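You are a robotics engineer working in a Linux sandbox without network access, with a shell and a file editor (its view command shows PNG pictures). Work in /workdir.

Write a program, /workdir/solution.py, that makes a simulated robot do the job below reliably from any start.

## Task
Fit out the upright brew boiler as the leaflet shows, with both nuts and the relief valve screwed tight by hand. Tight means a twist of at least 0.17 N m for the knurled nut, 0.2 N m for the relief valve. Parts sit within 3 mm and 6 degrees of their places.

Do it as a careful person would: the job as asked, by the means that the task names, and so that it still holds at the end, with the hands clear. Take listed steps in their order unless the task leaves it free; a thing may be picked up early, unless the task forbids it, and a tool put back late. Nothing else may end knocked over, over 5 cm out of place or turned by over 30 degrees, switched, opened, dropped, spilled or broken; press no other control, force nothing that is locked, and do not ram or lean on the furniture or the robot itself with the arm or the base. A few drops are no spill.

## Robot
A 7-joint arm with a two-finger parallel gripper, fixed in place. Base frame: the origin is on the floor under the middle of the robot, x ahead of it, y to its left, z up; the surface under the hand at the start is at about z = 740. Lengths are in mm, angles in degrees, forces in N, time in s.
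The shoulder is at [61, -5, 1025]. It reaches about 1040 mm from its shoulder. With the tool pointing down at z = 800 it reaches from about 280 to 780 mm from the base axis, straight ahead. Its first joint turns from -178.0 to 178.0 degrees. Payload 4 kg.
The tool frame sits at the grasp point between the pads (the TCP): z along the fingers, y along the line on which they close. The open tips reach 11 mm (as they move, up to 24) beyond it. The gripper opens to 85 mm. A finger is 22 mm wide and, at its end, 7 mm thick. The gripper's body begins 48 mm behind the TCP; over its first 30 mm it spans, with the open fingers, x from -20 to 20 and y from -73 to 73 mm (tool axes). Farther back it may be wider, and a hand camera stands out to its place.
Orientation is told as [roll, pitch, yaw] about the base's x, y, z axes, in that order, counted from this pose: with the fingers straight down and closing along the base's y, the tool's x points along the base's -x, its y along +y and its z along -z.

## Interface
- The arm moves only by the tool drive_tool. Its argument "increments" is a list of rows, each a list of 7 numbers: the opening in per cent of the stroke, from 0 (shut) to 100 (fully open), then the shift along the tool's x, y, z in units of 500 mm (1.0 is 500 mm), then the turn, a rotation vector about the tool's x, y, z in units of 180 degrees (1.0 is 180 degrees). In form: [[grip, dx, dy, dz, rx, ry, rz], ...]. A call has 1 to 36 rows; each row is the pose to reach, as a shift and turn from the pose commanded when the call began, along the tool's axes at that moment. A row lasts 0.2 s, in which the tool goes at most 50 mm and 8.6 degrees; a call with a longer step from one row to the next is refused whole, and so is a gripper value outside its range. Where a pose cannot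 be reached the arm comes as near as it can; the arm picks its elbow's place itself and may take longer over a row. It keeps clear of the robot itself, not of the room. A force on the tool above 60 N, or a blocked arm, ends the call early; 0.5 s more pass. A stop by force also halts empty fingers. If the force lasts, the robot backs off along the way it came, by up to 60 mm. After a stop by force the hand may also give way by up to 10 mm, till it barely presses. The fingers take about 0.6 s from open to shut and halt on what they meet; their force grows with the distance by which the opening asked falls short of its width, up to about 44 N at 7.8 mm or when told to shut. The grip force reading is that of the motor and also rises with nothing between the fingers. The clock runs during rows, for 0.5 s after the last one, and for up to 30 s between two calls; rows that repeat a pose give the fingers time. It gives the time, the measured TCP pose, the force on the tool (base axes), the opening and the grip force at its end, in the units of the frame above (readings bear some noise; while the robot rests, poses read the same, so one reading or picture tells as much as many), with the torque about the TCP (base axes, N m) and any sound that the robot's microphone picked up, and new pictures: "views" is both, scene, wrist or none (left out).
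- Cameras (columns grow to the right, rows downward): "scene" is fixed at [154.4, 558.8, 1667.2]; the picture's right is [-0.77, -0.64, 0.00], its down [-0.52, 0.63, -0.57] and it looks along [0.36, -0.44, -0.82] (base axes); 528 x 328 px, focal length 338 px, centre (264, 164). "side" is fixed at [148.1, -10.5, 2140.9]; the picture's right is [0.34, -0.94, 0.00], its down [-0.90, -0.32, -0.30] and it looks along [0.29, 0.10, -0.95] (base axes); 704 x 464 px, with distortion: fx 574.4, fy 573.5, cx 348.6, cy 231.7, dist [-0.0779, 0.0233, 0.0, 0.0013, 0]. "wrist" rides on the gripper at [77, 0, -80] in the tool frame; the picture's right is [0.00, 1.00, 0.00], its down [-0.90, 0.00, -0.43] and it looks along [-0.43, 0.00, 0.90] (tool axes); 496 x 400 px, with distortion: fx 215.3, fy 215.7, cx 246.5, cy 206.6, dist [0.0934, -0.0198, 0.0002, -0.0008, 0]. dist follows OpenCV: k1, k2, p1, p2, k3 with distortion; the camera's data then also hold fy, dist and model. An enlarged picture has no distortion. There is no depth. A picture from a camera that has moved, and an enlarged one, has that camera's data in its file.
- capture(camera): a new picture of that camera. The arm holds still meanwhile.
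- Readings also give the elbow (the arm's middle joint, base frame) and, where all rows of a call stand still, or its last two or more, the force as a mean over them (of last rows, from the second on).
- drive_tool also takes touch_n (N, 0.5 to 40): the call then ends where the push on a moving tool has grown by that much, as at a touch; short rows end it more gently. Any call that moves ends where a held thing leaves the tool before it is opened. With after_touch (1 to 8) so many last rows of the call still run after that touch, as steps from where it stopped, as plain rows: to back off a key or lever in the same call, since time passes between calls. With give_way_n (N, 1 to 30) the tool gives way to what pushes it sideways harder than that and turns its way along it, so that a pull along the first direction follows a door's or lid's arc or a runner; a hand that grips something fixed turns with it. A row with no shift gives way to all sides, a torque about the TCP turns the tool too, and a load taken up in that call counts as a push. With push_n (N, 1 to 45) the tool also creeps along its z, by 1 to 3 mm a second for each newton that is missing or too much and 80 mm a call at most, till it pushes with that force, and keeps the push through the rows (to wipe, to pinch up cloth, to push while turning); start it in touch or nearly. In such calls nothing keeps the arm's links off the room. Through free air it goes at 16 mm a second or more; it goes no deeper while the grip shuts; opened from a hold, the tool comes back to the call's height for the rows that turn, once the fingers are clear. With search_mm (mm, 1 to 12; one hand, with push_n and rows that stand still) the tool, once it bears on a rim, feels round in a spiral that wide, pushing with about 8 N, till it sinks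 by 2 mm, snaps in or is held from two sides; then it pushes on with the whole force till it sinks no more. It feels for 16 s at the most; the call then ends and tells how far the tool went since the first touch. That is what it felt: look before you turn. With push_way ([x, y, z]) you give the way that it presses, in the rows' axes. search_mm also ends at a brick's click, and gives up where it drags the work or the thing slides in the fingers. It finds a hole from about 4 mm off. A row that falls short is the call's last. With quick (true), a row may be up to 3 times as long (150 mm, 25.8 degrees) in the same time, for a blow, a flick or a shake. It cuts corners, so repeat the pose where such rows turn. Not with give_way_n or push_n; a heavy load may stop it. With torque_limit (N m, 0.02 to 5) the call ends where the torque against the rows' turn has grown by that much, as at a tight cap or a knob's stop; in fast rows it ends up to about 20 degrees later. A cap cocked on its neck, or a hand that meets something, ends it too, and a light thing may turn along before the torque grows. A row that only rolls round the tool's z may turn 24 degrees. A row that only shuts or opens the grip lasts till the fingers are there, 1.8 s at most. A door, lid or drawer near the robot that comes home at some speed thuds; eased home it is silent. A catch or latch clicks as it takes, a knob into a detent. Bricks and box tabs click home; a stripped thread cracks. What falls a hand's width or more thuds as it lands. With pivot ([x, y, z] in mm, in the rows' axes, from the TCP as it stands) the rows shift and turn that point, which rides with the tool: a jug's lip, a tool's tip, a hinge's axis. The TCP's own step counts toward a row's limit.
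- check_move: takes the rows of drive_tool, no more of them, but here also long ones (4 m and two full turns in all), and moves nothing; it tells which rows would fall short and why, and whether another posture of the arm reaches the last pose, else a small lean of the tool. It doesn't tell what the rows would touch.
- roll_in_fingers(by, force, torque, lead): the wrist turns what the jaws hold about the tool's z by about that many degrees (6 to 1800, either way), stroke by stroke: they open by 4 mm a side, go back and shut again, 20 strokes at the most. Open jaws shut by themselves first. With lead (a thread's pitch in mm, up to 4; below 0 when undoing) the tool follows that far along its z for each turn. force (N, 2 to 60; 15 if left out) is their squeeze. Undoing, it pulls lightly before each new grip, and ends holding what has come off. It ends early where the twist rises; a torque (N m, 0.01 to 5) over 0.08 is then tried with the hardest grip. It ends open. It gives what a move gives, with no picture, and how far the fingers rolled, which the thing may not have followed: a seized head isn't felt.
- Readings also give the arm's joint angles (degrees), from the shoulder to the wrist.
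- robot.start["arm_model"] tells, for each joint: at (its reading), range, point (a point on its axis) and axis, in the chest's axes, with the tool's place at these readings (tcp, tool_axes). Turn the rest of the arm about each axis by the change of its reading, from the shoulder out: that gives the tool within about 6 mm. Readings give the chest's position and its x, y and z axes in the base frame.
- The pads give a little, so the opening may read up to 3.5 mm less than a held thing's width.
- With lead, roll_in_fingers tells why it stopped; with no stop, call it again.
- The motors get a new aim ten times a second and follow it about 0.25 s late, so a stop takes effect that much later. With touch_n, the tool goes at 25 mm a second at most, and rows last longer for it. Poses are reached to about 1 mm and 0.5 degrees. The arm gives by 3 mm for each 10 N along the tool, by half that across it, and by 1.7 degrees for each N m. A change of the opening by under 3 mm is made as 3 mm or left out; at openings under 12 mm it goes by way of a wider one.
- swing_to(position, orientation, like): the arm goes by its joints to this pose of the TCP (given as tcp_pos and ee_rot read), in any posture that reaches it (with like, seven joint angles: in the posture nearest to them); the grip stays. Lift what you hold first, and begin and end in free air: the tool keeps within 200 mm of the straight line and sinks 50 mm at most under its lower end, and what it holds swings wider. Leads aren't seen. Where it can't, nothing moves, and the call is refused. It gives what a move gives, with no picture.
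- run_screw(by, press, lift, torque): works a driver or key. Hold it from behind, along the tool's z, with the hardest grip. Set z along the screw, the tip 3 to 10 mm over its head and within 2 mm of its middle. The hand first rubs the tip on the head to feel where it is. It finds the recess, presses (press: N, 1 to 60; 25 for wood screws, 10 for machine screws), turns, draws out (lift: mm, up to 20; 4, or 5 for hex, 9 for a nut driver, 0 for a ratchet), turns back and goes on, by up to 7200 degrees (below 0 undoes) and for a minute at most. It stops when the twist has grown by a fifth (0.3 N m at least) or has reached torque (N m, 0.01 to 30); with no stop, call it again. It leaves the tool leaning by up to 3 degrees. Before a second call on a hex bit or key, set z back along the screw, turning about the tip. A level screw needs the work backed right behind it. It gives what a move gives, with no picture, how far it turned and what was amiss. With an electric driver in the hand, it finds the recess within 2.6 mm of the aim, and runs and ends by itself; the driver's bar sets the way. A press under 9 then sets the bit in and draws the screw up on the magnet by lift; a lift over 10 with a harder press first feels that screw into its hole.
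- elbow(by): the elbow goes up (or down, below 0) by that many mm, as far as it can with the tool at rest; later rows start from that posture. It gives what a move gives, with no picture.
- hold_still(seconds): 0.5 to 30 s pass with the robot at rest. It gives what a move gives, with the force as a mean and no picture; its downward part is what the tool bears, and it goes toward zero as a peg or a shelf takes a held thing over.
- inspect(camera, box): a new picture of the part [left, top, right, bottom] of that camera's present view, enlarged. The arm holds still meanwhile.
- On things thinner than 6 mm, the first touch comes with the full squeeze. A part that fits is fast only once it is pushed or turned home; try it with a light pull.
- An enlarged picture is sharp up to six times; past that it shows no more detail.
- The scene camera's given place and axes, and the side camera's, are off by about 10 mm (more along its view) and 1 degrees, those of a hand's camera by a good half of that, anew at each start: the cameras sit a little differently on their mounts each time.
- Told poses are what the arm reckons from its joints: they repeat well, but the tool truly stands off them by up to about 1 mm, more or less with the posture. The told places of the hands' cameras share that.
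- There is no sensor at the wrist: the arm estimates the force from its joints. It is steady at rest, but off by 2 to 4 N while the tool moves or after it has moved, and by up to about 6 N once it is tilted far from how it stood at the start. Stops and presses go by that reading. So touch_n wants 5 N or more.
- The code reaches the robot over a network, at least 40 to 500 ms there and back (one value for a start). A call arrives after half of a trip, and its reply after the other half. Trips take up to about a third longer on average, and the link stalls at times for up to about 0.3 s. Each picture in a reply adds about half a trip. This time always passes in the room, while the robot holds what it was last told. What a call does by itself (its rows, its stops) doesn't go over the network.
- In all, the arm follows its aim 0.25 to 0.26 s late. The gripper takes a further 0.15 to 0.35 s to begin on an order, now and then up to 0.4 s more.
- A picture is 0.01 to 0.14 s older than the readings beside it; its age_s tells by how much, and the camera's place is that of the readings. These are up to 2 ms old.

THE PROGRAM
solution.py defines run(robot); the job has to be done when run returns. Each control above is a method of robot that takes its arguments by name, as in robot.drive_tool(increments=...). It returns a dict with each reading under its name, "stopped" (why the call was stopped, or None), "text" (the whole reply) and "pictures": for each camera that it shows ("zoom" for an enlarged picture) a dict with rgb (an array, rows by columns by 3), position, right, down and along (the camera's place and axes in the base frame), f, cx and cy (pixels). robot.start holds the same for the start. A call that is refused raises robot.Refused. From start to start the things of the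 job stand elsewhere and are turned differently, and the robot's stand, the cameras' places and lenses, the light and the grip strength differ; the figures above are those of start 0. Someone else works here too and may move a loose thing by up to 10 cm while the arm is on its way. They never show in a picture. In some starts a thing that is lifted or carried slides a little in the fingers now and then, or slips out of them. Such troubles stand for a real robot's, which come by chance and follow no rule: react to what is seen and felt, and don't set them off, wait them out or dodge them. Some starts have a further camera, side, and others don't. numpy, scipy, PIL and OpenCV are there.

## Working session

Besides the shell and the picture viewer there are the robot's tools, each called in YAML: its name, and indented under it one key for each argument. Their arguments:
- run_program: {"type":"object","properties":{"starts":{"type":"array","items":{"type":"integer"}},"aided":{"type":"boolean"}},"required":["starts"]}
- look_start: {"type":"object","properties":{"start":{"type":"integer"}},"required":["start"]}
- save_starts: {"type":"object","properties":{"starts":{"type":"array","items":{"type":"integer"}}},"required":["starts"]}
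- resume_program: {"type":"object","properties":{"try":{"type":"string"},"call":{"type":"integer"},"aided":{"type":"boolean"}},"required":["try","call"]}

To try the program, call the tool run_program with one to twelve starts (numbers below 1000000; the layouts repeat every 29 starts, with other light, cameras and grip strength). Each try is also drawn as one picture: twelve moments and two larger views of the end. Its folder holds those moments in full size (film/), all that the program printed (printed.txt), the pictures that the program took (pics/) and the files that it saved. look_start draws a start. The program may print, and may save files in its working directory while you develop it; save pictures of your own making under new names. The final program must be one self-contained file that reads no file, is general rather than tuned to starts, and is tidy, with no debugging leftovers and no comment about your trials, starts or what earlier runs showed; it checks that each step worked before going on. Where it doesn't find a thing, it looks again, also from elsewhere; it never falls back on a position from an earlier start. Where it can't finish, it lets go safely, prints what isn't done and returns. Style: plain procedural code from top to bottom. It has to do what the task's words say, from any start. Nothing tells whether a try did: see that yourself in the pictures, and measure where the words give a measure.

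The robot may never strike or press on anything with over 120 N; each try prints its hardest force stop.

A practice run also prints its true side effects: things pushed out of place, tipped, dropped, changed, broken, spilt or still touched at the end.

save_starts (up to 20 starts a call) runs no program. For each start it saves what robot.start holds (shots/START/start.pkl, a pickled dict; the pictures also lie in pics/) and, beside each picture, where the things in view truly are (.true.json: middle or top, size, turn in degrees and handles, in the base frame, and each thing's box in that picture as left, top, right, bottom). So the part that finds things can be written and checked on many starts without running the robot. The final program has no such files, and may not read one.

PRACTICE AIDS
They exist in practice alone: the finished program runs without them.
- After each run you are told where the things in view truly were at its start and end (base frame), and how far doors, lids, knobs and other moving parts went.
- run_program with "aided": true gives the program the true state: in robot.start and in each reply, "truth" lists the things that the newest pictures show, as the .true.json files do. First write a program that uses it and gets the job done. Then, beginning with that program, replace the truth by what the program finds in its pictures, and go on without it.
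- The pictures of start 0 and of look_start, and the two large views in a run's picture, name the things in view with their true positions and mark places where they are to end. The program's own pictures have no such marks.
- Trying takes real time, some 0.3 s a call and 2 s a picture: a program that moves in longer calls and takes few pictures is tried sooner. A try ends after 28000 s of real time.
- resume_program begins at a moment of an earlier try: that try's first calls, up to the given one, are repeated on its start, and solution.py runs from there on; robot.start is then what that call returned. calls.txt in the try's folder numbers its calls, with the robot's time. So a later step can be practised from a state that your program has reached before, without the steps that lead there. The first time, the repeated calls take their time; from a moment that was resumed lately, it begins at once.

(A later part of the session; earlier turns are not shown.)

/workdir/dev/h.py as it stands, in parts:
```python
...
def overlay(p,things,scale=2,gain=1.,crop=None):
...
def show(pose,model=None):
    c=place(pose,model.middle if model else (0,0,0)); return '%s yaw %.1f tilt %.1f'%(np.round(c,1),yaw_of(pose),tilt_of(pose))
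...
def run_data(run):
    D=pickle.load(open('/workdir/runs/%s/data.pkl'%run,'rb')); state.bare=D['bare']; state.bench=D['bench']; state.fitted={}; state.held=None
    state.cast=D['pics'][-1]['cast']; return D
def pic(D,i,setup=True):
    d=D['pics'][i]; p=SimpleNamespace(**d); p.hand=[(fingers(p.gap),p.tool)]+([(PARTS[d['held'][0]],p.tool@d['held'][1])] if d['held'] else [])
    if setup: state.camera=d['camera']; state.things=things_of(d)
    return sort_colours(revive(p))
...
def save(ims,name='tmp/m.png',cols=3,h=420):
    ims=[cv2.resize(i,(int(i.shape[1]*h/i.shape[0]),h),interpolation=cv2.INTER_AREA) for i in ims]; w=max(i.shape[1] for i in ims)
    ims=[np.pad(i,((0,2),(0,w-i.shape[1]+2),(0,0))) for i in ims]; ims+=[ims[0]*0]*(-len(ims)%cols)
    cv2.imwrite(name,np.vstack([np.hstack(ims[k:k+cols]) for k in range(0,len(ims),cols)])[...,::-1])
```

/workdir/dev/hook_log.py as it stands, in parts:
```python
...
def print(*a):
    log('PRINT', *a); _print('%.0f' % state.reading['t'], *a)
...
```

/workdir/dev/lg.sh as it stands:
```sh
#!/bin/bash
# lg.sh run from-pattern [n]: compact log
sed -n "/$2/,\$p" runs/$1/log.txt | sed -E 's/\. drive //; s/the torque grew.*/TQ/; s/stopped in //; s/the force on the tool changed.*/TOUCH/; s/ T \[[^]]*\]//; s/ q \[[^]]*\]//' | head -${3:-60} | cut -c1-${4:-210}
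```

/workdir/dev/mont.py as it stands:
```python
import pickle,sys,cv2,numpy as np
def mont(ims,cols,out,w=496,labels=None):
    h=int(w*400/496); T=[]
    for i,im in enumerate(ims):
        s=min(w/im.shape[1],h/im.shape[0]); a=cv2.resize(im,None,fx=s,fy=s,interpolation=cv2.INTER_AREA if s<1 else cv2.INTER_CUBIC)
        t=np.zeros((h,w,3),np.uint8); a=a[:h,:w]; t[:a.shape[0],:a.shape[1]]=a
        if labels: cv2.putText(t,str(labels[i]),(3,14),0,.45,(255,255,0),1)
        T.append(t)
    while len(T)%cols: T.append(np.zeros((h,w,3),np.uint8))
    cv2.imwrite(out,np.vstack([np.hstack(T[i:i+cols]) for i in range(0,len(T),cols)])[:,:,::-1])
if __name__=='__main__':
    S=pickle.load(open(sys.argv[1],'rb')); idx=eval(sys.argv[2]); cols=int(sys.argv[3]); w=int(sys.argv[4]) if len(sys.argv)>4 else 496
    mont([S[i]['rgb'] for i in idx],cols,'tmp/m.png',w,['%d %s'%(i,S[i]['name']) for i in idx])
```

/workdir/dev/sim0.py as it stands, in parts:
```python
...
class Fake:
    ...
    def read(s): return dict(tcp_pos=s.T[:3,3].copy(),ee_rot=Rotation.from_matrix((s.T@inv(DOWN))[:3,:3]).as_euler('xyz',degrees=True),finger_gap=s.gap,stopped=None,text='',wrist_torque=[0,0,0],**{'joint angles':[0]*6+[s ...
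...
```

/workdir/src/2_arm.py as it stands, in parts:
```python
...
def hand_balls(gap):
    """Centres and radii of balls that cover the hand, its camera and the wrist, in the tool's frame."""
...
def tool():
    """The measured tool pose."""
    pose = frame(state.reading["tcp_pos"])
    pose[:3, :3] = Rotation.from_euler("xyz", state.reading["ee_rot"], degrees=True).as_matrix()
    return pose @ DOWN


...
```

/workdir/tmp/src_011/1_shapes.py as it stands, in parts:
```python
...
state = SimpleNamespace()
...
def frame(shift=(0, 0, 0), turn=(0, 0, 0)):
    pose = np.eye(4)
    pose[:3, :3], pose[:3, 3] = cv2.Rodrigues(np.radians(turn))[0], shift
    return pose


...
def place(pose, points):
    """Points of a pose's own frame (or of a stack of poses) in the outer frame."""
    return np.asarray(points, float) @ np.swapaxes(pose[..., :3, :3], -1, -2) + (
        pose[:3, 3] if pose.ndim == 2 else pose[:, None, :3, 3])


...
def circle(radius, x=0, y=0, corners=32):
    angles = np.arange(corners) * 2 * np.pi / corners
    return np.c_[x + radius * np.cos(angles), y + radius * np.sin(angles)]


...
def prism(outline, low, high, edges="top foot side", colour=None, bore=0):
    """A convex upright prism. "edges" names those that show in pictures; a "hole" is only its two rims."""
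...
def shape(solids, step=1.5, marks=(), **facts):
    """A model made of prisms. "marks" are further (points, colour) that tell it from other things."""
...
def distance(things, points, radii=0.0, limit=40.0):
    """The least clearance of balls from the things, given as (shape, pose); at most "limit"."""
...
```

```bash
cd /workdir && for s in 11 19 9 0; do echo == $s; grep -E "roll_in|PRINT|> tighten|> check" runs/015_start$s/log.txt | cut -c1-330 | head -30; done
```

```text
== 11
 119.8 #49   > check gasket
 165.1 #72   > check heating element
 203.2 #94   > tighten first nut
 214.0 #99     . roll_in_fingers {'by': 1080, 'force': 15, 'torque': 0.23, 'lead': 1} [705.9, 124.2, 904.1] [-0.2, -0.5, 20.5] [21.4, 56.6, 31.9, 45.4, -26.3, 82.7, -158.6] F [-1.5, -0.4, -1.5] None 980.0 6 
 279.3 #99   PRINT Trouble with the first nut: a move was refused: row 1 steps farther than a row can; nothing moved.
 321.4 #123   > tighten first nut
 342.3 #128     . roll_in_fingers {'by': 1080, 'force': 15, 'torque': 0.23, 'lead': 1} [705.0, 123.8, 904.7] [-0.6, -0.5, 29.9] [19.4, 55.4, 24.8, 45.9, -20.2, 81.0, -151.8] F [-1.0, 2.2, -0.3] None 970.0 6 
 406.5 #128   PRINT Trouble with the first nut: a move was refused: row 1 steps farther than a row can; nothing moved.
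 448.3 #152   > tighten first nut
 468.7 #157     . roll_in_fingers {'by': 1080, 'force': 15, 'torque': 0.23, 'lead': 1} [705.1, 123.8, 906.1] [0.1, 0.1, 131.3] [8.3, 55.8, -7.8, 43.1, 6.6, 81.4, -62.4] F [-2.7, -0.3, 1.2] the twist at the wrist rose to the torque asked for 190.0 3 
 487.6 #158   > check first nut
 599.4 #209   PRINT Trouble with the second nut: the second nut is no longer where it was.
 769.8 #292   > tighten second nut
 778.0 #297     . roll_in_fingers {'by': 1080, 'force': 15, 'torque': 0.23, 'lead': 1} [718.7, 53.2, 904.7] [0.5, -0.4, 24.7] [12.0, 56.6, 24.0, 43.1, -20.6, 83.0, -150.9] F [-1.0, -1.3, 1.4] None 970.0 6 
 842.2 #297   PRINT Trouble with the second nut: a move was refused: row 1 steps farther than a row can; nothing moved.
 884.1 #321   > tighten second nut
 905.2 #328     . roll_in_fingers {'by': 1080, 'force': 15, 'torque': 0.23, 'lead': 1} [718.9, 53.9, 905.8] [-0.6, -0.5, 24.1] [12.7, 56.1, 24.3, 44.1, -19.8, 82.0, -151.9] F [-0.2, 0.5, -0.5] None 970.0 6 
 970.1 #328   PRINT Trouble with the second nut: a move was refused: row 1 steps farther than a row can; nothing moved.
1011.6 #352   > tighten second nut
1033.7 #358     . roll_in_fingers {'by': 1080, 'force': 15, 'torque': 0.23, 'lead': 1} [718.9, 53.9, 906.4] [0.1, 0.0, 108.1] [3.4, 56.4, -3.8, 41.4, 3.2, 82.3, -77.8] F [-0.5, 0.3, -1.0] the twist at the wrist rose to the torque asked for 214.0 3 
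1052.8 #359   > check second nut
1089.9 #382   > check thermostat probe
1126.1 #405   > check copper washer
1202.6 #448   > tighten relief valve
1210.9 #453     . roll_in_fingers {'by': 1080, 'force': 15, 'torque': 0.26, 'lead': 1} [771.8, 100.5, 930.0] [-2.4, -4.1, 37.7] [9.1, 64.8, 7.9, 18.8, -7.3, 91.9, -148.9] F [-0.2, 0.6, -1.1] None 960.0 6 
1274.9 #453   PRINT Trouble with the relief valve: a move was refused: row 1 steps farther than a row can; nothing moved.
1318.1 #477   > tighten relief valve
1332.3 #482     . roll_in_fingers {'by': 1080, 'force': 15, 'torque': 0.26, 'lead': 1} [772.3, 100.0, 927.4] [3.5, 3.8, -128.9] [4.8, 65.1, -20.1, 20.7, 18.5, 90.2, 39.3] F [-0.4, 0.5, -0.9] the twist at the wrist rose to the torque asked for 459.0 5 
1374.7 #483   > check relief valve
1383.0 #489 PRINT The boiler is fitted out.
== 19
 112.5 #52   > check gasket
 157.0 #74   > check heating element
 193.9 #97   > tighten first nut
 205.0 #102     . roll_in_fingers {'by': 1080, 'force': 15, 'torque': 0.23, 'lead': 1} [727.9, 149.0, 904.3] [0.5, 0.1, 32.3] [17.7, 62.2, 23.5, 30.3, -21.0, 89.9, -153.8] F [1.8, -2.1, 1.2] None 970.0 6 
 269.2 #102   PRINT Trouble with the first nut: a move was refused: row 1 steps farther than a row can; nothing moved.
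 310.8 #126   > tighten first nut
 331.1 #131     . roll_in_fingers {'by': 1080, 'force': 15, 'torque': 0.23, 'lead': 1} [727.7, 149.1, 905.2] [0.0, 0.4, 32.6] [16.7, 62.2, 18.1, 29.7, -15.8, 89.8, -155.2] F [1.3, -0.3, 2.0] None 970.0 6 
 395.1 #131   PRINT Trouble with the first nut: a move was refused: row 1 steps farther than a row can; nothing moved.
 436.6 #155   > tighten first nut
 456.6 #160     . roll_in_fingers {'by': 1080, 'force': 15, 'torque': 0.23, 'lead': 1} [726.7, 148.6, 904.8] [0.2, -0.5, -158.5] [9.3, 62.8, -14.8, 29.1, 13.4, 89.4, 5.0] F [3.0, -0.4, 2.0] the twist at the wrist rose to the torque asked for 416.0 9 
 521.2 #161   > check first nut
 556.4 #184   > tighten second nut
 564.5 #189     . roll_in_fingers {'by': 1080, 'force': 15, 'torque': 0.23, 'lead': 1} [698.8, 82.0, 904.6] [0.2, -0.4, 17.2] [18.2, 54.3, 30.5, 50.1, -25.0, 80.4, -157.8] F [3.5, -0.3, 3.2] None 980.0 6 
 629.1 #189   PRINT Trouble with the second nut: a move was refused: row 1 steps farther than a row can; nothing moved.
 670.8 #213   > tighten second nut
 690.2 #218     . roll_in_fingers {'by': 1080, 'force': 15, 'torque': 0.23, 'lead': 1} [699.0, 81.8, 905.6] [0.3, 0.3, 16.7] [17.1, 54.6, 28.0, 48.6, -23.0, 81.5, -159.4] F [1.6, -0.7, 1.2] None 980.0 6 
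 754.4 #218   PRINT Trouble with the second nut: a move was refused: row 1 steps farther than a row can; nothing moved.
 795.8 #242   > tighten second nut
 815.5 #247     . roll_in_fingers {'by': 1080, 'force': 15, 'torque': 0.23, 'lead': 1} [698.9, 81.7, 906.6] [0.0, -0.2, 104.8] [7.0, 53.1, -0.2, 48.3, 0.0, 78.8, -82.4] F [3.7, -1.5, 2.7] the twist at the wrist rose to the torque asked for 214.0 3 
 835.4 #248   > check second nut
 871.0 #269   > check thermostat probe
 914.7 #293   > check copper washer
 988.6 #335   > tighten relief valve
 996.9 #340     . roll_in_fingers {'by': 1080, 'force': 15, 'torque': 0.26, 'lead': 1} [770.9, 90.3, 927.1] [-1.7, -3.3, 36.6] [8.0, 66.0, 7.4, 16.4, -7.0, 93.9, -149.4] F [1.5, 0.0, 1.7] None 960.0 6 
1059.7 #340   PRINT Trouble with the relief valve: a move was refused: row 1 steps farther than a row can; nothing moved.
1101.0 #364   > tighten relief valve
1116.4 #370     . roll_in_fingers {'by': 1080, 'force': 15, 'torque': 0.26, 'lead': 1} [773.5, 93.3, 928.4] [-1.2, -3.9, 25.5] [8.8, 66.7, 13.1, 14.8, -12.4, 94.8, -160.0] F [3.3, -0.6, 1.0] None 660.0 7 
1175.9 #370   PRINT Trouble with the relief valve: a move was refused: row 1 steps farther than a row can; nothing moved.
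1217.8 #394   > tighten relief valve
1232.2 #399     . roll_in_fingers {'by': 1080, 'force': 15, 'torque': 0.26, 'lead': 1} [770.9, 91.0, 929.0] [3.7, 1.3, -101.3] [5.7, 66.1, -11.2, 16.8, 10.4, 93.4, 69.7] F [2.8, -0.6, 3.3] None 536.0 8 
== 9
 117.6 #50   > check gasket
 202.4 #90   > check heating element
 241.3 #114   > tighten first nut
 253.9 #119     . roll_in_fingers {'by': 1080, 'force': 15, 'torque': 0.23, 'lead': 1} [747.4, -8.5, 904.1] [0.3, 0.0, 18.6] [4.7, 63.0, 25.7, 29.0, -23.0, 90.6, -154.0] F [-1.0, 0.1, -1.8] None 970.0 6 
 319.3 #119   PRINT Trouble with the first nut: a move was refused: row 1 steps farther than a row can; nothing moved.
 362.1 #143   > tighten first nut
 382.6 #148     . roll_in_fingers {'by': 1080, 'force': 15, 'torque': 0.23, 'lead': 1} [746.7, -8.8, 903.6] [0.0, 0.3, 19.1] [3.0, 62.7, 17.2, 28.6, -15.1, 90.0, -155.8] F [0.0, -0.4, -0.2] None 970.0 6 
 447.1 #148   PRINT Trouble with the first nut: a move was refused: row 1 steps farther than a row can; nothing moved.
 490.3 #172   > tighten first nut
 513.2 #179     . roll_in_fingers {'by': 1080, 'force': 15, 'torque': 0.23, 'lead': 1} [746.6, -9.0, 906.4] [0.1, 0.0, 92.7] [-2.8, 62.8, -9.4, 28.1, 8.4, 89.5, -88.9] F [-0.7, -0.7, -1.4] the twist at the wrist rose to the torque asked for 214.0 3 
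 533.3 #180   > check first nut
 570.8 #205   > tighten second nut
 582.3 #210     . roll_in_fingers {'by': 1080, 'force': 15, 'torque': 0.23, 'lead': 1} [675.0, 1.4, 904.7] [-0.3, -0.5, 9.7] [14.6, 50.2, 33.6, 60.3, -25.9, 75.7, -155.2] F [0.2, -0.2, 0.3] None 980.0 6 
 647.3 #210   PRINT Trouble with the second nut: a move was refused: row 1 steps farther than a row can; nothing moved.
 690.8 #234   > tighten second nut
 709.3 #239     . roll_in_fingers {'by': 1080, 'force': 15, 'torque': 0.23, 'lead': 1} [675.8, 1.4, 904.0] [0.4, -0.4, 9.6] [13.9, 50.3, 32.9, 59.8, -26.0, 76.0, -155.2] F [-0.8, 0.1, 0.6] None 980.0 6 
 774.3 #239   PRINT Trouble with the second nut: a move was refused: row 1 steps farther than a row can; nothing moved.
 818.3 #263   > tighten second nut
 841.1 #268     . roll_in_fingers {'by': 1080, 'force': 15, 'torque': 0.23, 'lead': 1} [675.2, 0.8, 906.3] [-0.2, 0.1, 112.6] [0.4, 48.0, 1.0, 58.7, -0.8, 73.1, -66.9] F [1.6, 0.1, -0.5] the twist at the wrist rose to the torque asked for 197.0 3 
 860.8 #269   > check second nut
 900.6 #291   > check thermostat probe
 939.0 #313   > check copper washer
 965.9 #327   PRINT Trouble with the relief valve: the fingers met something on the way to the relief valve.
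1027.4 #360   PRINT Trouble with the relief valve: the fingers met something on the way to the relief valve.
1189.8 #445   > tighten relief valve
1201.0 #450     . roll_in_fingers {'by': 1080, 'force': 15, 'torque': 0.26, 'lead': 1} [702.4, -66.4, 924.9] [0.3, -0.1, 24.1] [1.7, 53.3, 22.6, 46.2, -18.4, 83.2, -141.3] F [1.6, 0.5, -0.2] None 960.0 6 
1264.2 #450   PRINT Trouble with the relief valve: a move was refused: row 1 steps farther than a row can; nothing moved.
1305.9 #473   > tighten relief valve
1320.0 #478     . roll_in_fingers {'by': 1080, 'force': 15, 'torque': 0.26, 'lead': 1} [702.1, -66.4, 927.9] [-0.4, 0.1, -178.2] [-9.8, 53.2, -10.7, 45.0, 8.2, 82.4, 4.1] F [0.1, -0.7, -0.7] the twist at the wrist rose to the torque asked for 494.0 5 
1363.6 #479   > check relief valve
== 0
 111.7 #52   > check gasket
 150.0 #75   > check heating element
 178.2 #98   > tighten first nut
 186.9 #103     . roll_in_fingers {'by': 1080, 'force': 15, 'torque': 0.23, 'lead': 1} [554.3, 187.5, 905.1] [0.8, 0.0, 0.1] [46.0, 42.2, 46.3, 82.9, -32.3, 68.4, -175.1] F [-0.4, -0.9, -0.1] None 1010.0 6 
 254.3 #104   PRINT Trouble with the first nut: a pose was out of reach.
 257.0 #106   PRINT Trouble with the first nut: a pose was out of reach.
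 259.2 #108   PRINT Trouble with the first nut: a pose was out of reach.
 261.7 #110   PRINT Trouble with the first nut: a pose was out of reach.
 263.9 #112   PRINT Trouble with the first nut: a pose was out of reach.
 266.2 #114   PRINT Trouble with the first nut: a pose was out of reach.
 267.4 #115   PRINT Trouble with the second nut: a pose was out of reach.
 269.3 #117   PRINT Trouble with the second nut: a pose was out of reach.
 271.1 #119   PRINT Trouble with the second nut: a pose was out of reach.
 272.9 #121   PRINT Trouble with the second nut: a pose was out of reach.
 274.8 #123   PRINT Trouble with the second nut: a pose was out of reach.
 276.7 #125   PRINT Trouble with the second nut: a pose was out of reach.
 278.5 #127 PRINT Trouble in clearing the hand: a pose was out of reach.
 280.4 #129 PRINT Trouble in clearing the hand: a pose was out of reach.
 282.2 #131 PRINT Trouble in clearing the hand: a pose was out of reach.
 282.2 #131 PRINT Not done: first nut, second nut, thermostat probe, copper washer, relief valve.
```

```bash
cd /workdir && dev/lg.sh 015_start9 "> install relief" 110 230
```

```text
 943.7 #317 > install relief valve
 943.7 #317   > take relief valve
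 943.7 #317     < plan_grasp relief valve parking tilt 0 slant 21 goal [ 597.3 -212.4  779.6] spare 12 flat 0 cpu 0.3
 943.7 #318     n=7 g=32.1  -> [522.8, -201.7, 890.7] [14.0, -15.3, -171.6] gap 32.5 F [2.1, 0.6, 0.5]  
 946.8 #319     snap 95
 946.8 #320     n=4 g=32.1  -> [608.6, -187.8, 866.7] [14.0, -15.5, -171.3] gap 32.5 F [-0.5, 0.4, 1.2]  
 949.0 #321     snap 96
 949.0 #321     < locate relief valve [ 583.  -221.1  760.5] yaw -18.7 tilt 94.3 sure 0.59 truth [([583.0, -220.0, 760.0], 102.0, 93)] cpu 1.3
 949.0 #321     < plan_grasp relief valve parking tilt 93 slant 11 goal [ 590.  -219.7  775.3] spare 12 flat 0 cpu 5.5
 949.0 #321     > pick relief valve
 949.0 #322       n=1 g=35.0  -> [608.1, -187.9, 866.9] [14.0, -15.5, -171.3] gap 35.3 F [-0.6, 0.4, 1.1]  
 958.0 #323       n=8 g=35.0  -> [583.3, -220.3, 809.3] [0.3, 11.1, -168.8] gap 34.7 F [-1.9, 1.4, 1.5]  
 960.5 #324       n=3 g=35.0  -> [586.6, -220.4, 793.8] [0.3, 10.7, -168.9] gap 35.3 F [-2.1, 1.6, 1.0]  
 961.9 #325       n=2 g=35.0  -> [586.5, -220.4, 794.0] [0.2, 10.8, -168.6] gap 34.7 F [-2.9, 2.7, 1.6]  
 963.2 #326       n=2 g=35.0  -> [587.0, -220.7, 793.8] [0.3, 10.9, -168.7] gap 35.3 F [-3.7, 2.2, 2.6]  
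 964.5 #327       n=5 g=35.0 {'touch_n': 8} -> [587.6, -220.8, 794.3] [0.3, 11.0, -168.5] gap 35.3 F [-1.4, 1.1, 1.3] row 3: TOUCH
 965.9 #327   PRINT Trouble with the relief valve: the fingers met something on the way to the relief valve.
 965.9 #327   > recover 
 965.9 #328     n=1 g=45.3  -> [586.9, -219.3, 793.3] [0.4, 11.0, -168.4] gap 44.8 F [-0.7, 0.5, -1.6]  
 967.7 #329     n=5 g=45.3  -> [588.3, -222.1, 852.9] [-0.5, 10.3, -168.6] gap 45.1 F [-0.2, -1.1, -2.2]  
 969.6 #329   > survey relief valve
 969.6 #330     n=1 g=85.0  -> [588.3, -222.2, 852.6] [-0.5, 10.3, -168.6] gap 85.1 F [-0.1, -1.1, -2.0]  
 971.0 #331     n=13 g=85.0  -> [489.2, -220.5, 1070.6] [0.0, 0.2, -83.9] gap 85.1 F [-0.1, -0.1, -0.2]  
 974.6 #332     snap 97
 974.6 #333     n=6 g=85.0  -> [489.9, -49.7, 1069.5] [0.1, -0.1, -77.4] gap 85.1 F [-0.3, -1.2, 0.0]  
 977.3 #334     snap 98
 977.3 #335     n=6 g=85.0  -> [490.3, 119.4, 1070.1] [-0.2, 0.1, -69.6] gap 85.1 F [-1.0, -1.4, 1.2]  
 979.9 #336     snap 99
 979.9 #337     n=6 g=85.0  -> [490.0, 290.5, 1069.9] [-0.1, -0.1, -63.6] gap 85.1 F [0.9, -0.8, -0.2]  
 982.7 #338     snap 100
 982.7 #339     n=8 g=85.0  -> [490.8, 459.9, 1070.3] [-0.1, 0.0, -59.5] gap 85.1 F [-1.2, -1.7, -0.2]  
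 985.7 #340     snap 101
 985.7 #341     n=26 g=85.0  -> [568.3, 376.0, 1070.9] [-0.4, 0.0, 117.0] gap 85.1 F [-0.1, -0.8, -0.6]  
 992.3 #342     snap 102
 992.3 #343     n=6 g=85.0  -> [600.0, 229.5, 1070.4] [-0.2, 0.0, 112.8] gap 85.1 F [-0.4, 0.1, -1.7]  
 994.9 #344     snap 103
 994.9 #345     n=6 g=85.0  -> [600.4, 60.1, 1069.8] [0.3, -0.1, 107.1] gap 85.1 F [0.6, 0.6, -0.1]  
 997.6 #346     snap 104
 997.6 #347     n=6 g=85.0  -> [599.5, -110.0, 1069.5] [-0.1, -0.1, 101.4] gap 85.1 F [0.0, -0.4, -0.5]  
1000.2 #348     snap 105
1000.2 #349     n=7 g=85.0  -> [599.7, -279.9, 1070.0] [0.2, 0.1, 96.0] gap 85.1 F [0.4, 0.8, 0.2]  
1003.0 #350     snap 106
1003.0 #350     < track_boiler True [707.5 -25.1 739.5] yaw -97.3 tilt 0.2 truth [([707.0, -25.0, 816.0], -98.0, 0)] cpu 0.4
1003.0 #350     < locate relief valve [ 587.8 -226.8  760.7] yaw 44.3 tilt 90.5 sure 0.61 truth [([588.0, -227.0, 760.0], 103.0, 93)] cpu 2.3
1003.0 #350   < survey 
        boiler [707.3 -25.2 815.3] yaw -97.3 tilt 0.2
        gasket [709.9  -3.4 867. ] yaw 82.7 tilt 0.2
        heating element [710.   -3.3 836.8] yaw 82.7 tilt 0.2
        first nut [745.7  -8.1 883.7] yaw 7.7 tilt 0.2
        second nut [674.2   1.  883.5] yaw -37.3 tilt 0.2
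        thermostat probe [710.2  -3.9 868.1] yaw -157.3 tilt 0.2
        copper washer [701.8 -66.  868.2] yaw -97.3 tilt 0.2
        board 1 [ 587.7 -260.4  790.1] yaw -84.1 tilt 0.0
        board 2 [691.  261.4 747.9] yaw -98.5 tilt 0.0
        leaflet [993.9  51.9 871.4] yaw -86.0 tilt 55.0
        relief valve [ 587.8 -226.8  760.7] yaw 44.3 tilt 90.5
 cam [ 1.9  2.9 -9.6] [0.06, -0.5, 0.09] cpu 5.4
1003.0 #350   > take relief valve
1003.0 #350     < plan_grasp relief valve parking tilt 0 slant 21 goal [ 601.9 -218.5  779.7] spare 12 flat 0 cpu 0.3
1003.0 #351     n=16 g=85.0  -> [526.6, -207.4, 890.2] [14.6, -14.8, -170.4] gap 85.1 F [0.4, -1.8, 0.3]  
1012.9 #352     snap 107
1012.9 #353     n=4 g=85.0  -> [611.5, -194.0, 867.2] [14.7, -15.3, -170.6] gap 85.1 F [-0.2, -1.3, 0.7]  
1015.2 #354     snap 108
1015.2 #354     < locate relief valve [ 587.8 -227.   760.9] yaw 43.0 tilt 94.4 sure 0.57 truth [([588.0, -227.0, 760.0], 103.0, 93)] cpu 1.2
1015.2 #354     < plan_grasp relief valve parking tilt 0 slant 19 goal [ 604.2 -222.7  779.4] spare 12 flat 0 cpu 1.3
1015.2 #354     > pick relief valve
1015.2 #355       n=1 g=35.0  -> [611.2, -194.3, 867.5] [14.7, -15.2, -170.6] gap 34.7 F [-0.1, -1.4, 0.6]  
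1020.2 #356       n=4 g=35.0  -> [615.5, -219.7, 811.4] [0.8, -19.3, -166.5] gap 34.7 F [-0.1, 0.0, 1.3]  
1021.8 #357       n=3 g=35.0  -> [611.2, -218.9, 798.7] [1.3, -19.3, -166.3] gap 34.7 F [3.8, 3.6, 4.0]  
1023.3 #358       n=2 g=35.0  -> [611.5, -219.0, 798.8] [1.3, -19.5, -166.7] gap 34.4 F [3.1, 7.1, 6.9]  
1024.5 #359       n=2 g=35.0  -> [611.4, -219.5, 799.0] [1.2, -19.1, -166.4] gap 34.4 F [2.9, 9.8, 10.7]  
1025.8 #360       n=6 g=35.0 {'touch_n': 8} -> [611.6, -219.7, 797.2] [2.0, -19.0, -166.6] gap 34.7 F [0.3, 0.7, 0.3] row 4: TOUCH
1027.4 #360   PRINT Trouble with the relief valve: the fingers met something on the way to the relief valve.
1027.4 #360   > recover 
1027.4 #361     n=1 g=44.7  -> [611.0, -218.9, 796.4] [1.6, -18.9, -166.5] gap 44.0 F [-0.3, 2.4, -1.2]  
1028.7 #362     n=6 g=44.7  -> [611.4, -219.7, 857.0] [1.6, -18.9, -166.5] gap 44.8 F [0.9, 0.7, -1.4]  
1030.8 #362   > survey relief valve
1030.8 #363     n=1 g=85.0  -> [611.3, -219.6, 857.0] [1.6, -18.9, -166.6] gap 84.8 F [0.9, 0.7, -1.1]  
1032.5 #364     n=14 g=85.0  -> [490.3, -219.7, 1070.7] [-0.1, -0.1, -83.8] gap 84.8 F [1.2, -0.6, -0.7]  
1036.2 #365     snap 109
1036.2 #366     n=6 g=85.0  -> [490.3, -50.7, 1069.8] [0.2, 0.2, -77.3] gap 84.8 F [-0.5, -1.6, 0.1]  
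1038.9 #367     snap 110
1038.9 #368     n=6 g=85.0  -> [490.1, 119.7, 1070.1] [-0.1, 0.0, -70.1] gap 84.8 F [0.9, -1.3, -1.0]  
1041.5 #369     snap 111
1041.5 #370     n=6 g=85.0  -> [489.2, 290.3, 1070.0] [-0.1, -0.1, -63.4] gap 84.8 F [0.3, -2.1, -1.3]  
1044.1 #371     snap 112
1044.1 #372     n=8 g=85.0  -> [489.6, 459.9, 1071.2] [0.1, 0.0, -59.4] gap 84.8 F [0.0, -1.6, -0.3]  
1047.2 #373     snap 113
1047.2 #374     n=26 g=85.0  -> [568.9, 376.5, 1069.6] [0.2, -0.2, 117.3] gap 84.8 F [-0.3, 0.4, -1.4]  
1053.8 #375     snap 114
1053.8 #376     n=7 g=85.0  -> [599.6, 229.5, 1070.4] [-0.2, 0.1, 112.5] gap 84.8 F [0.2, -0.1, -0.9]  
1056.7 #377     snap 115
1056.7 #378     n=6 g=85.0  -> [599.9, 60.6, 1069.5] [0.0, 0.0, 107.2] gap 84.8 F [-1.3, -0.9, -0.9]  
1059.4 #379     snap 116
1059.4 #380     n=6 g=85.0  -> [599.7, -110.2, 1070.4] [-0.2, 0.1, 101.2] gap 84.8 F [-0.1, 1.0, 0.0]  
1062.0 #381     snap 117
1062.0 #382     n=7 g=85.0  -> [600.4, -280.1, 1069.5] [0.2, -0.1, 96.0] gap 84.8 F [0.4, 0.7, -0.4]  
1064.9 #383     snap 118
1064.9 #383     < track_boiler True [707.  -24.5 739.5] yaw -97.5 tilt 0.2 truth [([707.0, -25.0, 816.0], -98.0, 0)] cpu 0.4
1064.9 #383     < locate relief valve [ 589.4 -230.1  760.6] yaw 43.6 tilt 91.6 sure 0.62 truth [([589.0, -230.0, 760.0], 102.0, 93)] cpu 2.4
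1064.9 #383   < survey 
        boiler [706.8 -24.6 815.3] yaw -97.5 tilt 0.2
        gasket [709.5  -2.8 867. ] yaw 82.5 tilt 0.2
        heating element [709.6  -2.8 836.8] yaw 82.5 tilt 0.2
        first nut [745.3  -7.6 883.7] yaw 7.5 tilt 0.2
        second nut [673.8   1.7 883.5] yaw -37.5 tilt 0.2
        thermostat probe [709.8  -3.4 868.1] yaw -157.5 tilt 0.2
        copper washer [701.2 -65.4 868.2] yaw -97.5 tilt 0.2
        board 1 [ 588.8 -263.6  790. ] yaw -85.0 tilt 0.0
        board 2 [691.1 261.7 748. ] yaw -98.5 tilt 0.0
```

```bash
cd /workdir && cat > dev/v5.py <<'E'
exec(open('/workdir/dev/h.py').read())
D=run_data(sys.argv[1]); ims=[]
for i in eval(sys.argv[2]):
    p=pic(D,i); ims.append(overlay(p,list(state.things.values()),2))
save(ims,cols=2,h=560)
E
python3 dev/v5.py 015_start9 "[95,96,107,108]"; dev/lg.sh 015_start9 "1064.9 #383   > take" 75 200
```

```text
1064.9 #383   > take relief valve
1064.9 #383     < plan_grasp relief valve parking tilt 0 slant 22 goal [ 604.  -222.   779.2] spare 12 flat 0 cpu 0.7
1064.9 #384     n=16 g=85.0  -> [530.1, -209.3, 890.9] [14.5, -16.2, -171.4] gap 84.8 F [1.1, -0.6, 0.8]  
1075.3 #385     snap 119
1075.3 #386     n=4 g=85.0  -> [615.5, -197.5, 866.5] [14.4, -16.2, -171.3] gap 84.8 F [-0.4, -0.6, -0.5]  
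1077.5 #387     snap 120
1077.5 #387     < locate relief valve [ 589.1 -230.6  760.8] yaw 41.9 tilt 94.1 sure 0.58 truth [([589.0, -230.0, 760.0], 102.0, 93)] cpu 1.3
1077.5 #387     < plan_grasp relief valve parking tilt 93 slant 16 goal [ 599.3 -223.   779.7] spare 12 flat 0 cpu 6.0
1077.5 #387     > pick relief valve
1077.5 #388       n=1 g=35.0  -> [615.1, -197.9, 866.7] [14.4, -16.1, -171.3] gap 35.3 F [-0.4, -0.4, -0.8]  
1087.3 #389       n=7 g=35.0  -> [600.3, -214.0, 812.1] [15.0, -4.1, -168.2] gap 35.3 F [1.3, -0.3, 0.8]  
1089.6 #390       n=3 g=35.0  -> [599.1, -218.5, 797.1] [15.1, -4.1, -167.7] gap 35.3 F [0.9, -0.9, 2.4]  
1091.1 #391       n=5 g=35.0 {'touch_n': 8} -> [599.4, -222.9, 779.5] [15.0, -4.1, -168.2] gap 35.3 F [0.8, -0.1, 1.9]  
1092.9 #392       n=1 g=0.0  -> [599.4, -223.0, 780.0] [15.0, -4.1, -168.2] gap 22.1 F [0.9, -0.1, 1.9]  
1094.5 #393       n=3 g=0.0  -> [599.6, -222.3, 815.3] [15.0, -4.1, -168.2] gap 22.1 F [0.8, -0.6, -2.1]  
1096.0 #393     > park relief valve
1096.0 #394       snap 121
1096.0 #394       held moved True [-0.  -0.2  2.9] [ 0.   0.1 -0.3] world [ 589.2 -230.5  793.7] yaw 42.3 tilt 94.1 truth [([589.0, -230.0, 795.0], 102.0, 93)]
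1096.0 #395       n=9 g=0.0  -> [546.2, -76.0, 795.2] [-14.9, -3.2, 171.5] gap 22.1 F [-1.5, 0.1, -1.9]  
1099.9 #396       snap 122
1099.9 #396       held moved True [ 0.   0.1 -0. ] [0.1 0.1 0.5] world [535.7 -68.5 773.4] yaw 51.3 tilt 93.0 truth [([536.0, -69.0, 775.0], 80.0, 92)]
1099.9 #397       n=2 g=0.0  -> [546.4, -75.3, 784.0] [-14.8, -3.2, 172.0] gap 22.1 F [-0.5, 0.2, -0.2]  
1102.4 #398       n=11 g=0.0 {'touch_n': 6} -> [546.9, -75.7, 774.3] [-15.2, -3.5, 172.0] gap 22.1 F [-0.9, 0.5, 1.0] row 8: TOUCH
1105.0 #399       n=1 g=30.1  -> [546.9, -75.8, 774.3] [-15.2, -3.5, 172.0] gap 29.7 F [-0.7, -0.1, 0.8]  
1106.4 #400       n=1 g=46.1  -> [546.9, -75.8, 774.4] [-15.2, -3.5, 172.0] gap 45.9 F [-0.7, 0.3, 0.9]  
1107.8 #401       n=4 g=46.1  -> [547.5, -87.5, 818.7] [-15.2, -3.4, 172.0] gap 45.9 F [-1.1, 1.0, -2.2]  
1109.5 #401     < plan_grasp relief valve parking tilt 0 slant 24 goal [551.8 -75.6 770.7] spare 7 flat 0 cpu 1.0
1109.5 #402     n=4 g=46.1  -> [482.0, -95.7, 884.2] [-15.9, -17.5, 176.0] gap 45.6 F [0.2, 1.4, -0.1]  
1112.1 #403     snap 123
1112.1 #404     n=4 g=46.1  -> [567.2, -101.1, 855.9] [-15.8, -18.3, 176.0] gap 45.6 F [-0.7, 0.5, -0.8]  
1114.3 #405     snap 124
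1114.3 #405     < locate relief valve [536.  -75.3 752.5] yaw 24.0 tilt 90.7 sure 0.63 truth [([536.0, -76.0, 752.0], 80.0, 93)] cpu 1.6
1114.3 #405     < plan_grasp relief valve parking tilt 0 slant 22 goal [551.  -82.  771.3] spare 12 flat 0 cpu 0.9
1114.3 #405     > pick relief valve
1114.3 #406       n=1 g=35.0  -> [567.0, -101.3, 856.1] [-15.8, -18.2, 176.0] gap 34.7 F [-0.6, 0.4, -1.1]  
1118.8 #407       n=3 g=35.0  -> [559.4, -91.8, 803.1] [-15.6, -15.1, 178.0] gap 34.7 F [0.6, 0.2, 1.0]  
1120.2 #408       n=3 g=35.0  -> [555.9, -87.1, 788.2] [-15.6, -15.1, 178.0] gap 34.7 F [0.6, -1.0, 1.8]  
1121.7 #409       n=5 g=35.0 {'touch_n': 8} -> [550.8, -82.0, 770.8] [-15.2, -15.1, 177.9] gap 34.7 F [0.7, 0.1, 0.7]  
1123.5 #410       n=1 g=0.0  -> [550.8, -82.1, 771.2] [-15.2, -15.1, 177.9] gap 22.1 F [0.7, 0.0, 1.1]  
1125.0 #411       n=3 g=0.0  -> [551.0, -82.5, 807.1] [-15.2, -15.0, 177.9] gap 22.1 F [-0.8, 0.4, -3.0]  
1126.4 #411     > park relief valve
1126.4 #412       snap 125
1126.4 #412       held moved True [1.  0.4 0.2] [-0.  0. -0.] world [537.1 -76.1 788.3] yaw 23.9 tilt 90.6 truth [([536.0, -76.0, 788.0], 80.0, 93)]
1126.4 #413       n=29 g=0.0  -> [532.1, -465.3, 798.8] [-0.4, 74.6, -148.7] gap 22.1 F [-3.4, -4.1, 0.2]  
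1134.4 #414       snap 126
1134.4 #414       held moved True [-0.  -0.   0.2] [-0.   0.1  0. ] world [ 548.9 -455.   784.3] yaw 46.8 tilt 0.5 truth [([549.0, -455.0, 784.0], 167.0, 2)]
1134.4 #415       n=2 g=0.0  -> [530.9, -466.5, 787.4] [0.2, 75.3, -147.6] gap 22.1 F [-3.6, -2.4, 0.2]  
1136.9 #416       n=11 g=0.0 {'touch_n': 6} -> [530.8, -466.5, 779.5] [0.0, 75.5, -148.0] gap 22.1 F [-4.9, -3.6, 2.1] row 8: TOUCH
1139.2 #417       n=1 g=30.1  -> [530.8, -466.5, 779.4] [-0.1, 75.5, -148.1] gap 29.7 F [-5.5, -3.6, 1.4]  
1140.7 #418       n=1 g=46.1  -> [530.8, -466.6, 779.5] [0.0, 75.5, -148.1] gap 45.6 F [-5.6, -3.5, 1.4]  
1142.0 #419       n=4 g=46.1  -> [492.9, -490.5, 791.2] [-0.1, 75.5, -148.3] gap 45.6 F [-3.5, -2.6, 0.4]  
1143.6 #419     < plan_grasp relief valve parking None slant 0 goal [ 547.6 -456.1  789.3] spare 12 flat 0 cpu 0.2
1143.6 #420     n=17 g=46.1  -> [471.3, -503.8, 878.9] [0.0, -0.1, -147.9] gap 45.6 F [1.2, 1.2, -0.9]  
1148.1 #421     snap 127
1148.1 #422     n=4 g=46.1  -> [547.4, -456.6, 879.0] [0.2, 0.7, -147.9] gap 45.6 F [-0.9, 0.1, -1.0]  
1150.5 #423     snap 128
1150.5 #423     < locate relief valve [ 547.7 -456.8  764.9] yaw 47.1 tilt 0.0 sure 0.63 truth [([547.0, -456.0, 765.0], 167.0, 0)] cpu 1.1
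1150.5 #423     < plan_grasp relief valve parking None slant 0 goal [ 547.7 -456.8  788.9] spare 12 flat 0 cpu 0.1
1150.5 #423     > pick relief valve
1150.5 #424       n=1 g=35.0  -> [546.9, -456.3, 878.7] [0.2, 0.7, -147.9] gap 34.7 F [-1.0, 0.1, -0.9]  
1153.6 #425       n=3 g=35.0  -> [547.2, -456.8, 823.6] [-0.1, 0.2, -148.0] gap 34.7 F [1.0, -0.6, -0.5]  
1155.3 #426       n=3 g=35.0  -> [548.0, -456.7, 806.8] [-0.2, -0.3, -147.9] gap 34.7 F [1.2, -0.1, 1.0]  
1156.7 #427       n=5 g=35.0 {'touch_n': 8} -> [547.9, -456.2, 788.4] [-0.2, 0.2, -147.9] gap 34.7 F [0.7, 0.7, 1.1]  
1158.6 #428       n=1 g=0.0  -> [548.2, -456.5, 789.3] [-0.1, 0.2, -147.9] gap 22.1 F [0.6, 0.9, 1.0]  
1160.0 #429       n=3 g=0.0  -> [548.2, -457.2, 824.7] [0.0, 0.2, -147.9] gap 22.1 F [-0.1, 0.6, -3.3]  
1161.4 #429   > put_in relief valve
1161.4 #430     n=24 g=0.0  -> [730.4, 47.0, 988.9] [-0.3, 0.1, 67.8] gap 22.1 F [-0.1, -1.5, -1.2]  
1167.3 #431     snap 129
1167.3 #431       fit boiler [708.2 -25.3 815.3] yaw -97.4 tilt 0.2 moved [ 0.5  1.5 -0. ] [-0.   0.   0.1] support 0.84
1167.3 #431     < track_boiler True [708.4 -25.2 739.5] yaw -97.4 tilt 0.2 truth [([707.0, -25.0, 816.0], -98.0, 0)] cpu 0.1
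1167.3 #432     snap 130
1167.3 #432     held moved True [ 0.3 -0.5  0.1] [ 0.1  0.1 -0.2] world [730.5  47.2 965.3] yaw -97.0 tilt 0.2 truth [([730.0, 47.0, 965.0], 23.0, 0)]
1167.3 #433     n=6 g=0.0  -> [701.3, -66.2, 934.9] [-0.2, 0.1, 67.0] gap 22.1 F [0.2, -0.5, -1.9]  
1171.5 #434     n=2 g=0.0  -> [702.9, -66.4, 934.6] [-0.2, 0.1, 67.5] gap 22.1 F [-0.2, -0.7, -2.1]  
1172.7 #435     n=11 g=0.0 {'touch_n': 6} -> [702.0, -66.7, 927.0] [-0.5, -0.2, 67.6] gap 22.1 F [-0.2, -0.5, -1.5] row 6: TOUCH
```

View /workdir/tmp/m.png

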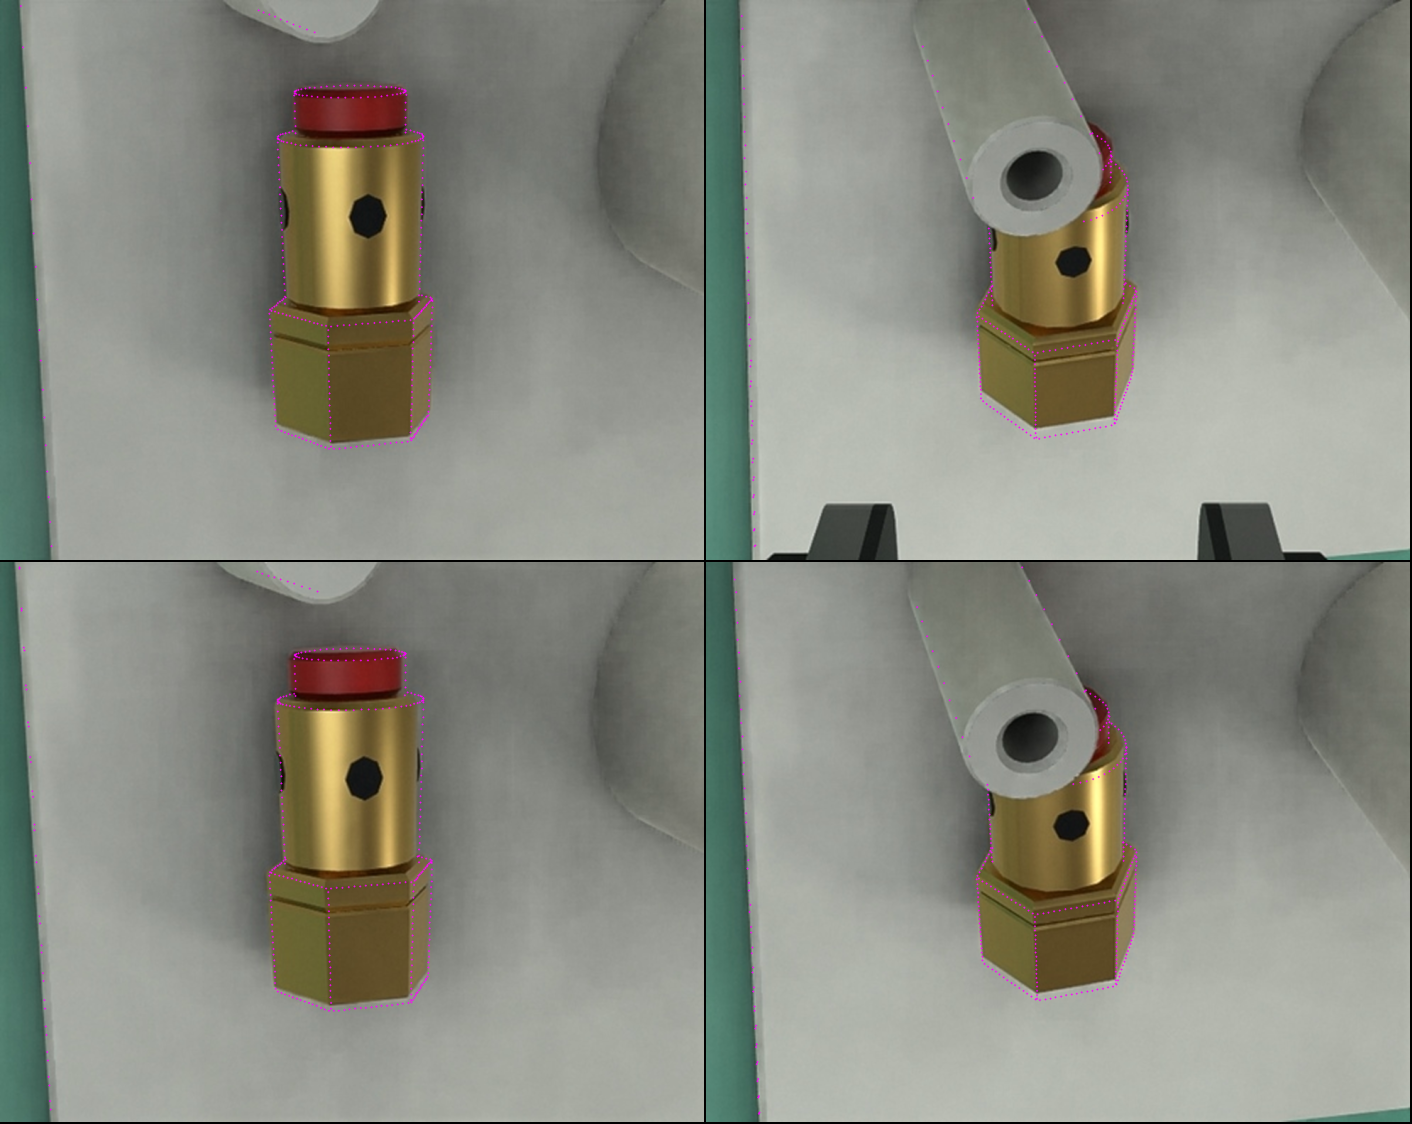

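```bash
cd /workdir && cat > dev/v6.py <<'E'
exec(open('/workdir/dev/h.py').read())
D=run_data('015_start9')
for i,pos,rot in ((96,[587.0, -220.7, 793.8],[0.3, 10.9, -168.7]),(108,[611.4, -219.5, 799.0],[1.2, -19.1, -166.4]),(120,[599.4, -222.9, 779.5],[15.0, -4.1, -168.2])):
    p=pic(D,i); state.reading=dict(tcp_pos=pos,ee_rot=rot); T=tool(); m,w=state.things['board 1']
    print('board',show(w))
    for n,pt in (('holder top',(-50,45,56)),('tube top',(45,45,100)),('tube mid',(45,45,60))):
        print(n,place(inv(T)@w,pt))
    c,r=hand_balls(35)
    for b in m.bodies: print('  ',round(distance([(SimpleNamespace(bodies=[b]),w)],place(T,c),r),1),end='')
    print()
    # fit the holder alone
    H=shape([prism(circle(10.5,corners=24),8,57.5,'top side'),prism(circle(3.6,corners=16),8,57.5,'hole')],1.)
    for R,top in product((9,9.5,10,10.5,11),(55,57,59)):
        H=shape([prism(circle(R,corners=24),8,top,'top side')],1.)
        po,s=fit(H,w@frame((-50,45,0)),[pic(D,i-1,False),p],(3,3,.01,.01,.01,.01),14)
        if s>.5: print('   R',R,top,place(inv(w),po[:3,3]),round(s,2))
E
python3 dev/v6.py; cat shots/9/pics/*scene.true.json | head -60
```

```text
board [691.3 261.6 740. ] yaw -98.5 tilt 0.0
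holder top [ 251.83 -484.6    43.72]
tube top [ 228.59 -394.94   -5.09]
tube mid [ 221.02 -395.15   34.19]
   40.0   40.0   40.0   40.0
board [ 587.7 -260.4  740.1] yaw -84.1 tilt 0.0
holder top [18.6  -9.28 -3.57]
tube top [ -7.86  85.63 -38.98]
tube mid [ 5.22 84.83 -1.19]
   25.9   25.2   9.0   2.8
   R 9 55 [-50.16  43.91  -0.  ] 0.59
   R 9 57 [-50.15  43.91  -0.  ] 0.58
   R 9 59 [-50.15  43.91  -0.  ] 0.57
   R 9.5 55 [-49.81  44.35  -0.  ] 0.53
   R 9.5 57 [-49.81  44.35  -0.  ] 0.52
   R 9.5 59 [-49.81  44.35  -0.  ] 0.52
board [ 588.8 -263.6  740. ] yaw -85.0 tilt 0.0
holder top [ 30.62  -1.53 -19.84]
tube top [ 16.23 100.74 -37.04]
tube mid [19.09 90.41  1.5 ]
   3.1   2.4   23.7   14.5
   R 9 55 [-50.08  43.75  -0.  ] 0.76
   R 9 57 [-50.08  43.76  -0.  ] 0.71
   R 9 59 [-49.98  43.73  -0.  ] 0.69
   R 9.5 55 [-49.74  44.17  -0.  ] 0.54
   R 9.5 57 [-49.75  44.17  -0.  ] 0.52
   R 9.5 59 [-49.75  44.18  -0.  ] 0.5
   R 10 55 [-49.37  44.59  -0.  ] 0.51
{"time_s": 0.0, "things": [{"name": "upright brew boiler", "centre": [708.0, -25.0, 816.0], "size": [170.0, 140.0, 153.0], "yaw": -98.0, "tilt": 0, "foot_top_z": [740.0, 893.0], "box": [217, 141, 286, 214]}, {"name": "flange gasket", "centre": [740.0, 299.0, 757.0], "size": [54.0, 97.0, 3.0], "yaw": -99.0, "tilt": 0, "foot_top_z": [756.0, 759.0], "box": [170, 263, 203, 288]}, {"name": "coiled heating element", "centre": [735.0, -270.0, 762.0], "size": [54.0, 97.0, 101.0], "yaw": -115.0, "tilt": 83, "foot_top_z": [720.0, 804.0], "box": [258, 105, 289, 126]}, {"name": "thermostat probe", "centre": [622.0, -200.0, 787.0], "size": [16.0, 14.0, 70.0], "yaw": -86.0, "tilt": 0, "foot_top_z": [752.0, 822.0], "box": [298, 131, 303, 139]}, {"name": "copper washer", "centre": [725.0, 215.0, 757.0], "size": [24.0, 24.0, 2.0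], "yaw": -99.0, "tilt": 0, "foot_top_z": [756.0, 758.0], "box": [203, 244, 213, 253]}, {"name": "knurled nut", "centre": [552.0, 265.0, 746.0], "size": [25.0, 25.0, 12.0], "yaw": 28.0, "tilt": 0, "foot_top_z": [740.0, 752.0], "box": [256, 289, 266, 300]}, {"name": "knurled nut", "centre": [625.0, 106.0, 746.0], "size": [25.0, 25.0, 12.0], "yaw": 128.0, "tilt": 0, "foot_top_z": [740.0, 752.0], "box": [255, 224, 264, 233]}, {"name": "relief valve", "centre": [583.0, -220.0, 760.0], "size": [29.0, 25.0, 50.0], "yaw": 102.0, "tilt": 93, "foot_top_z": [747.0, 774.0], "box": [305, 140, 321, 149]}, {"name": "kitting board", "centre": [581.0, -253.0, 790.0], "size": [170.0, 190.0, 100.0], "yaw": -86.0, "tilt": 0, "foot_top_z": [740.0, 840.0], "box": [281, 104, 350, 169]}]}
```

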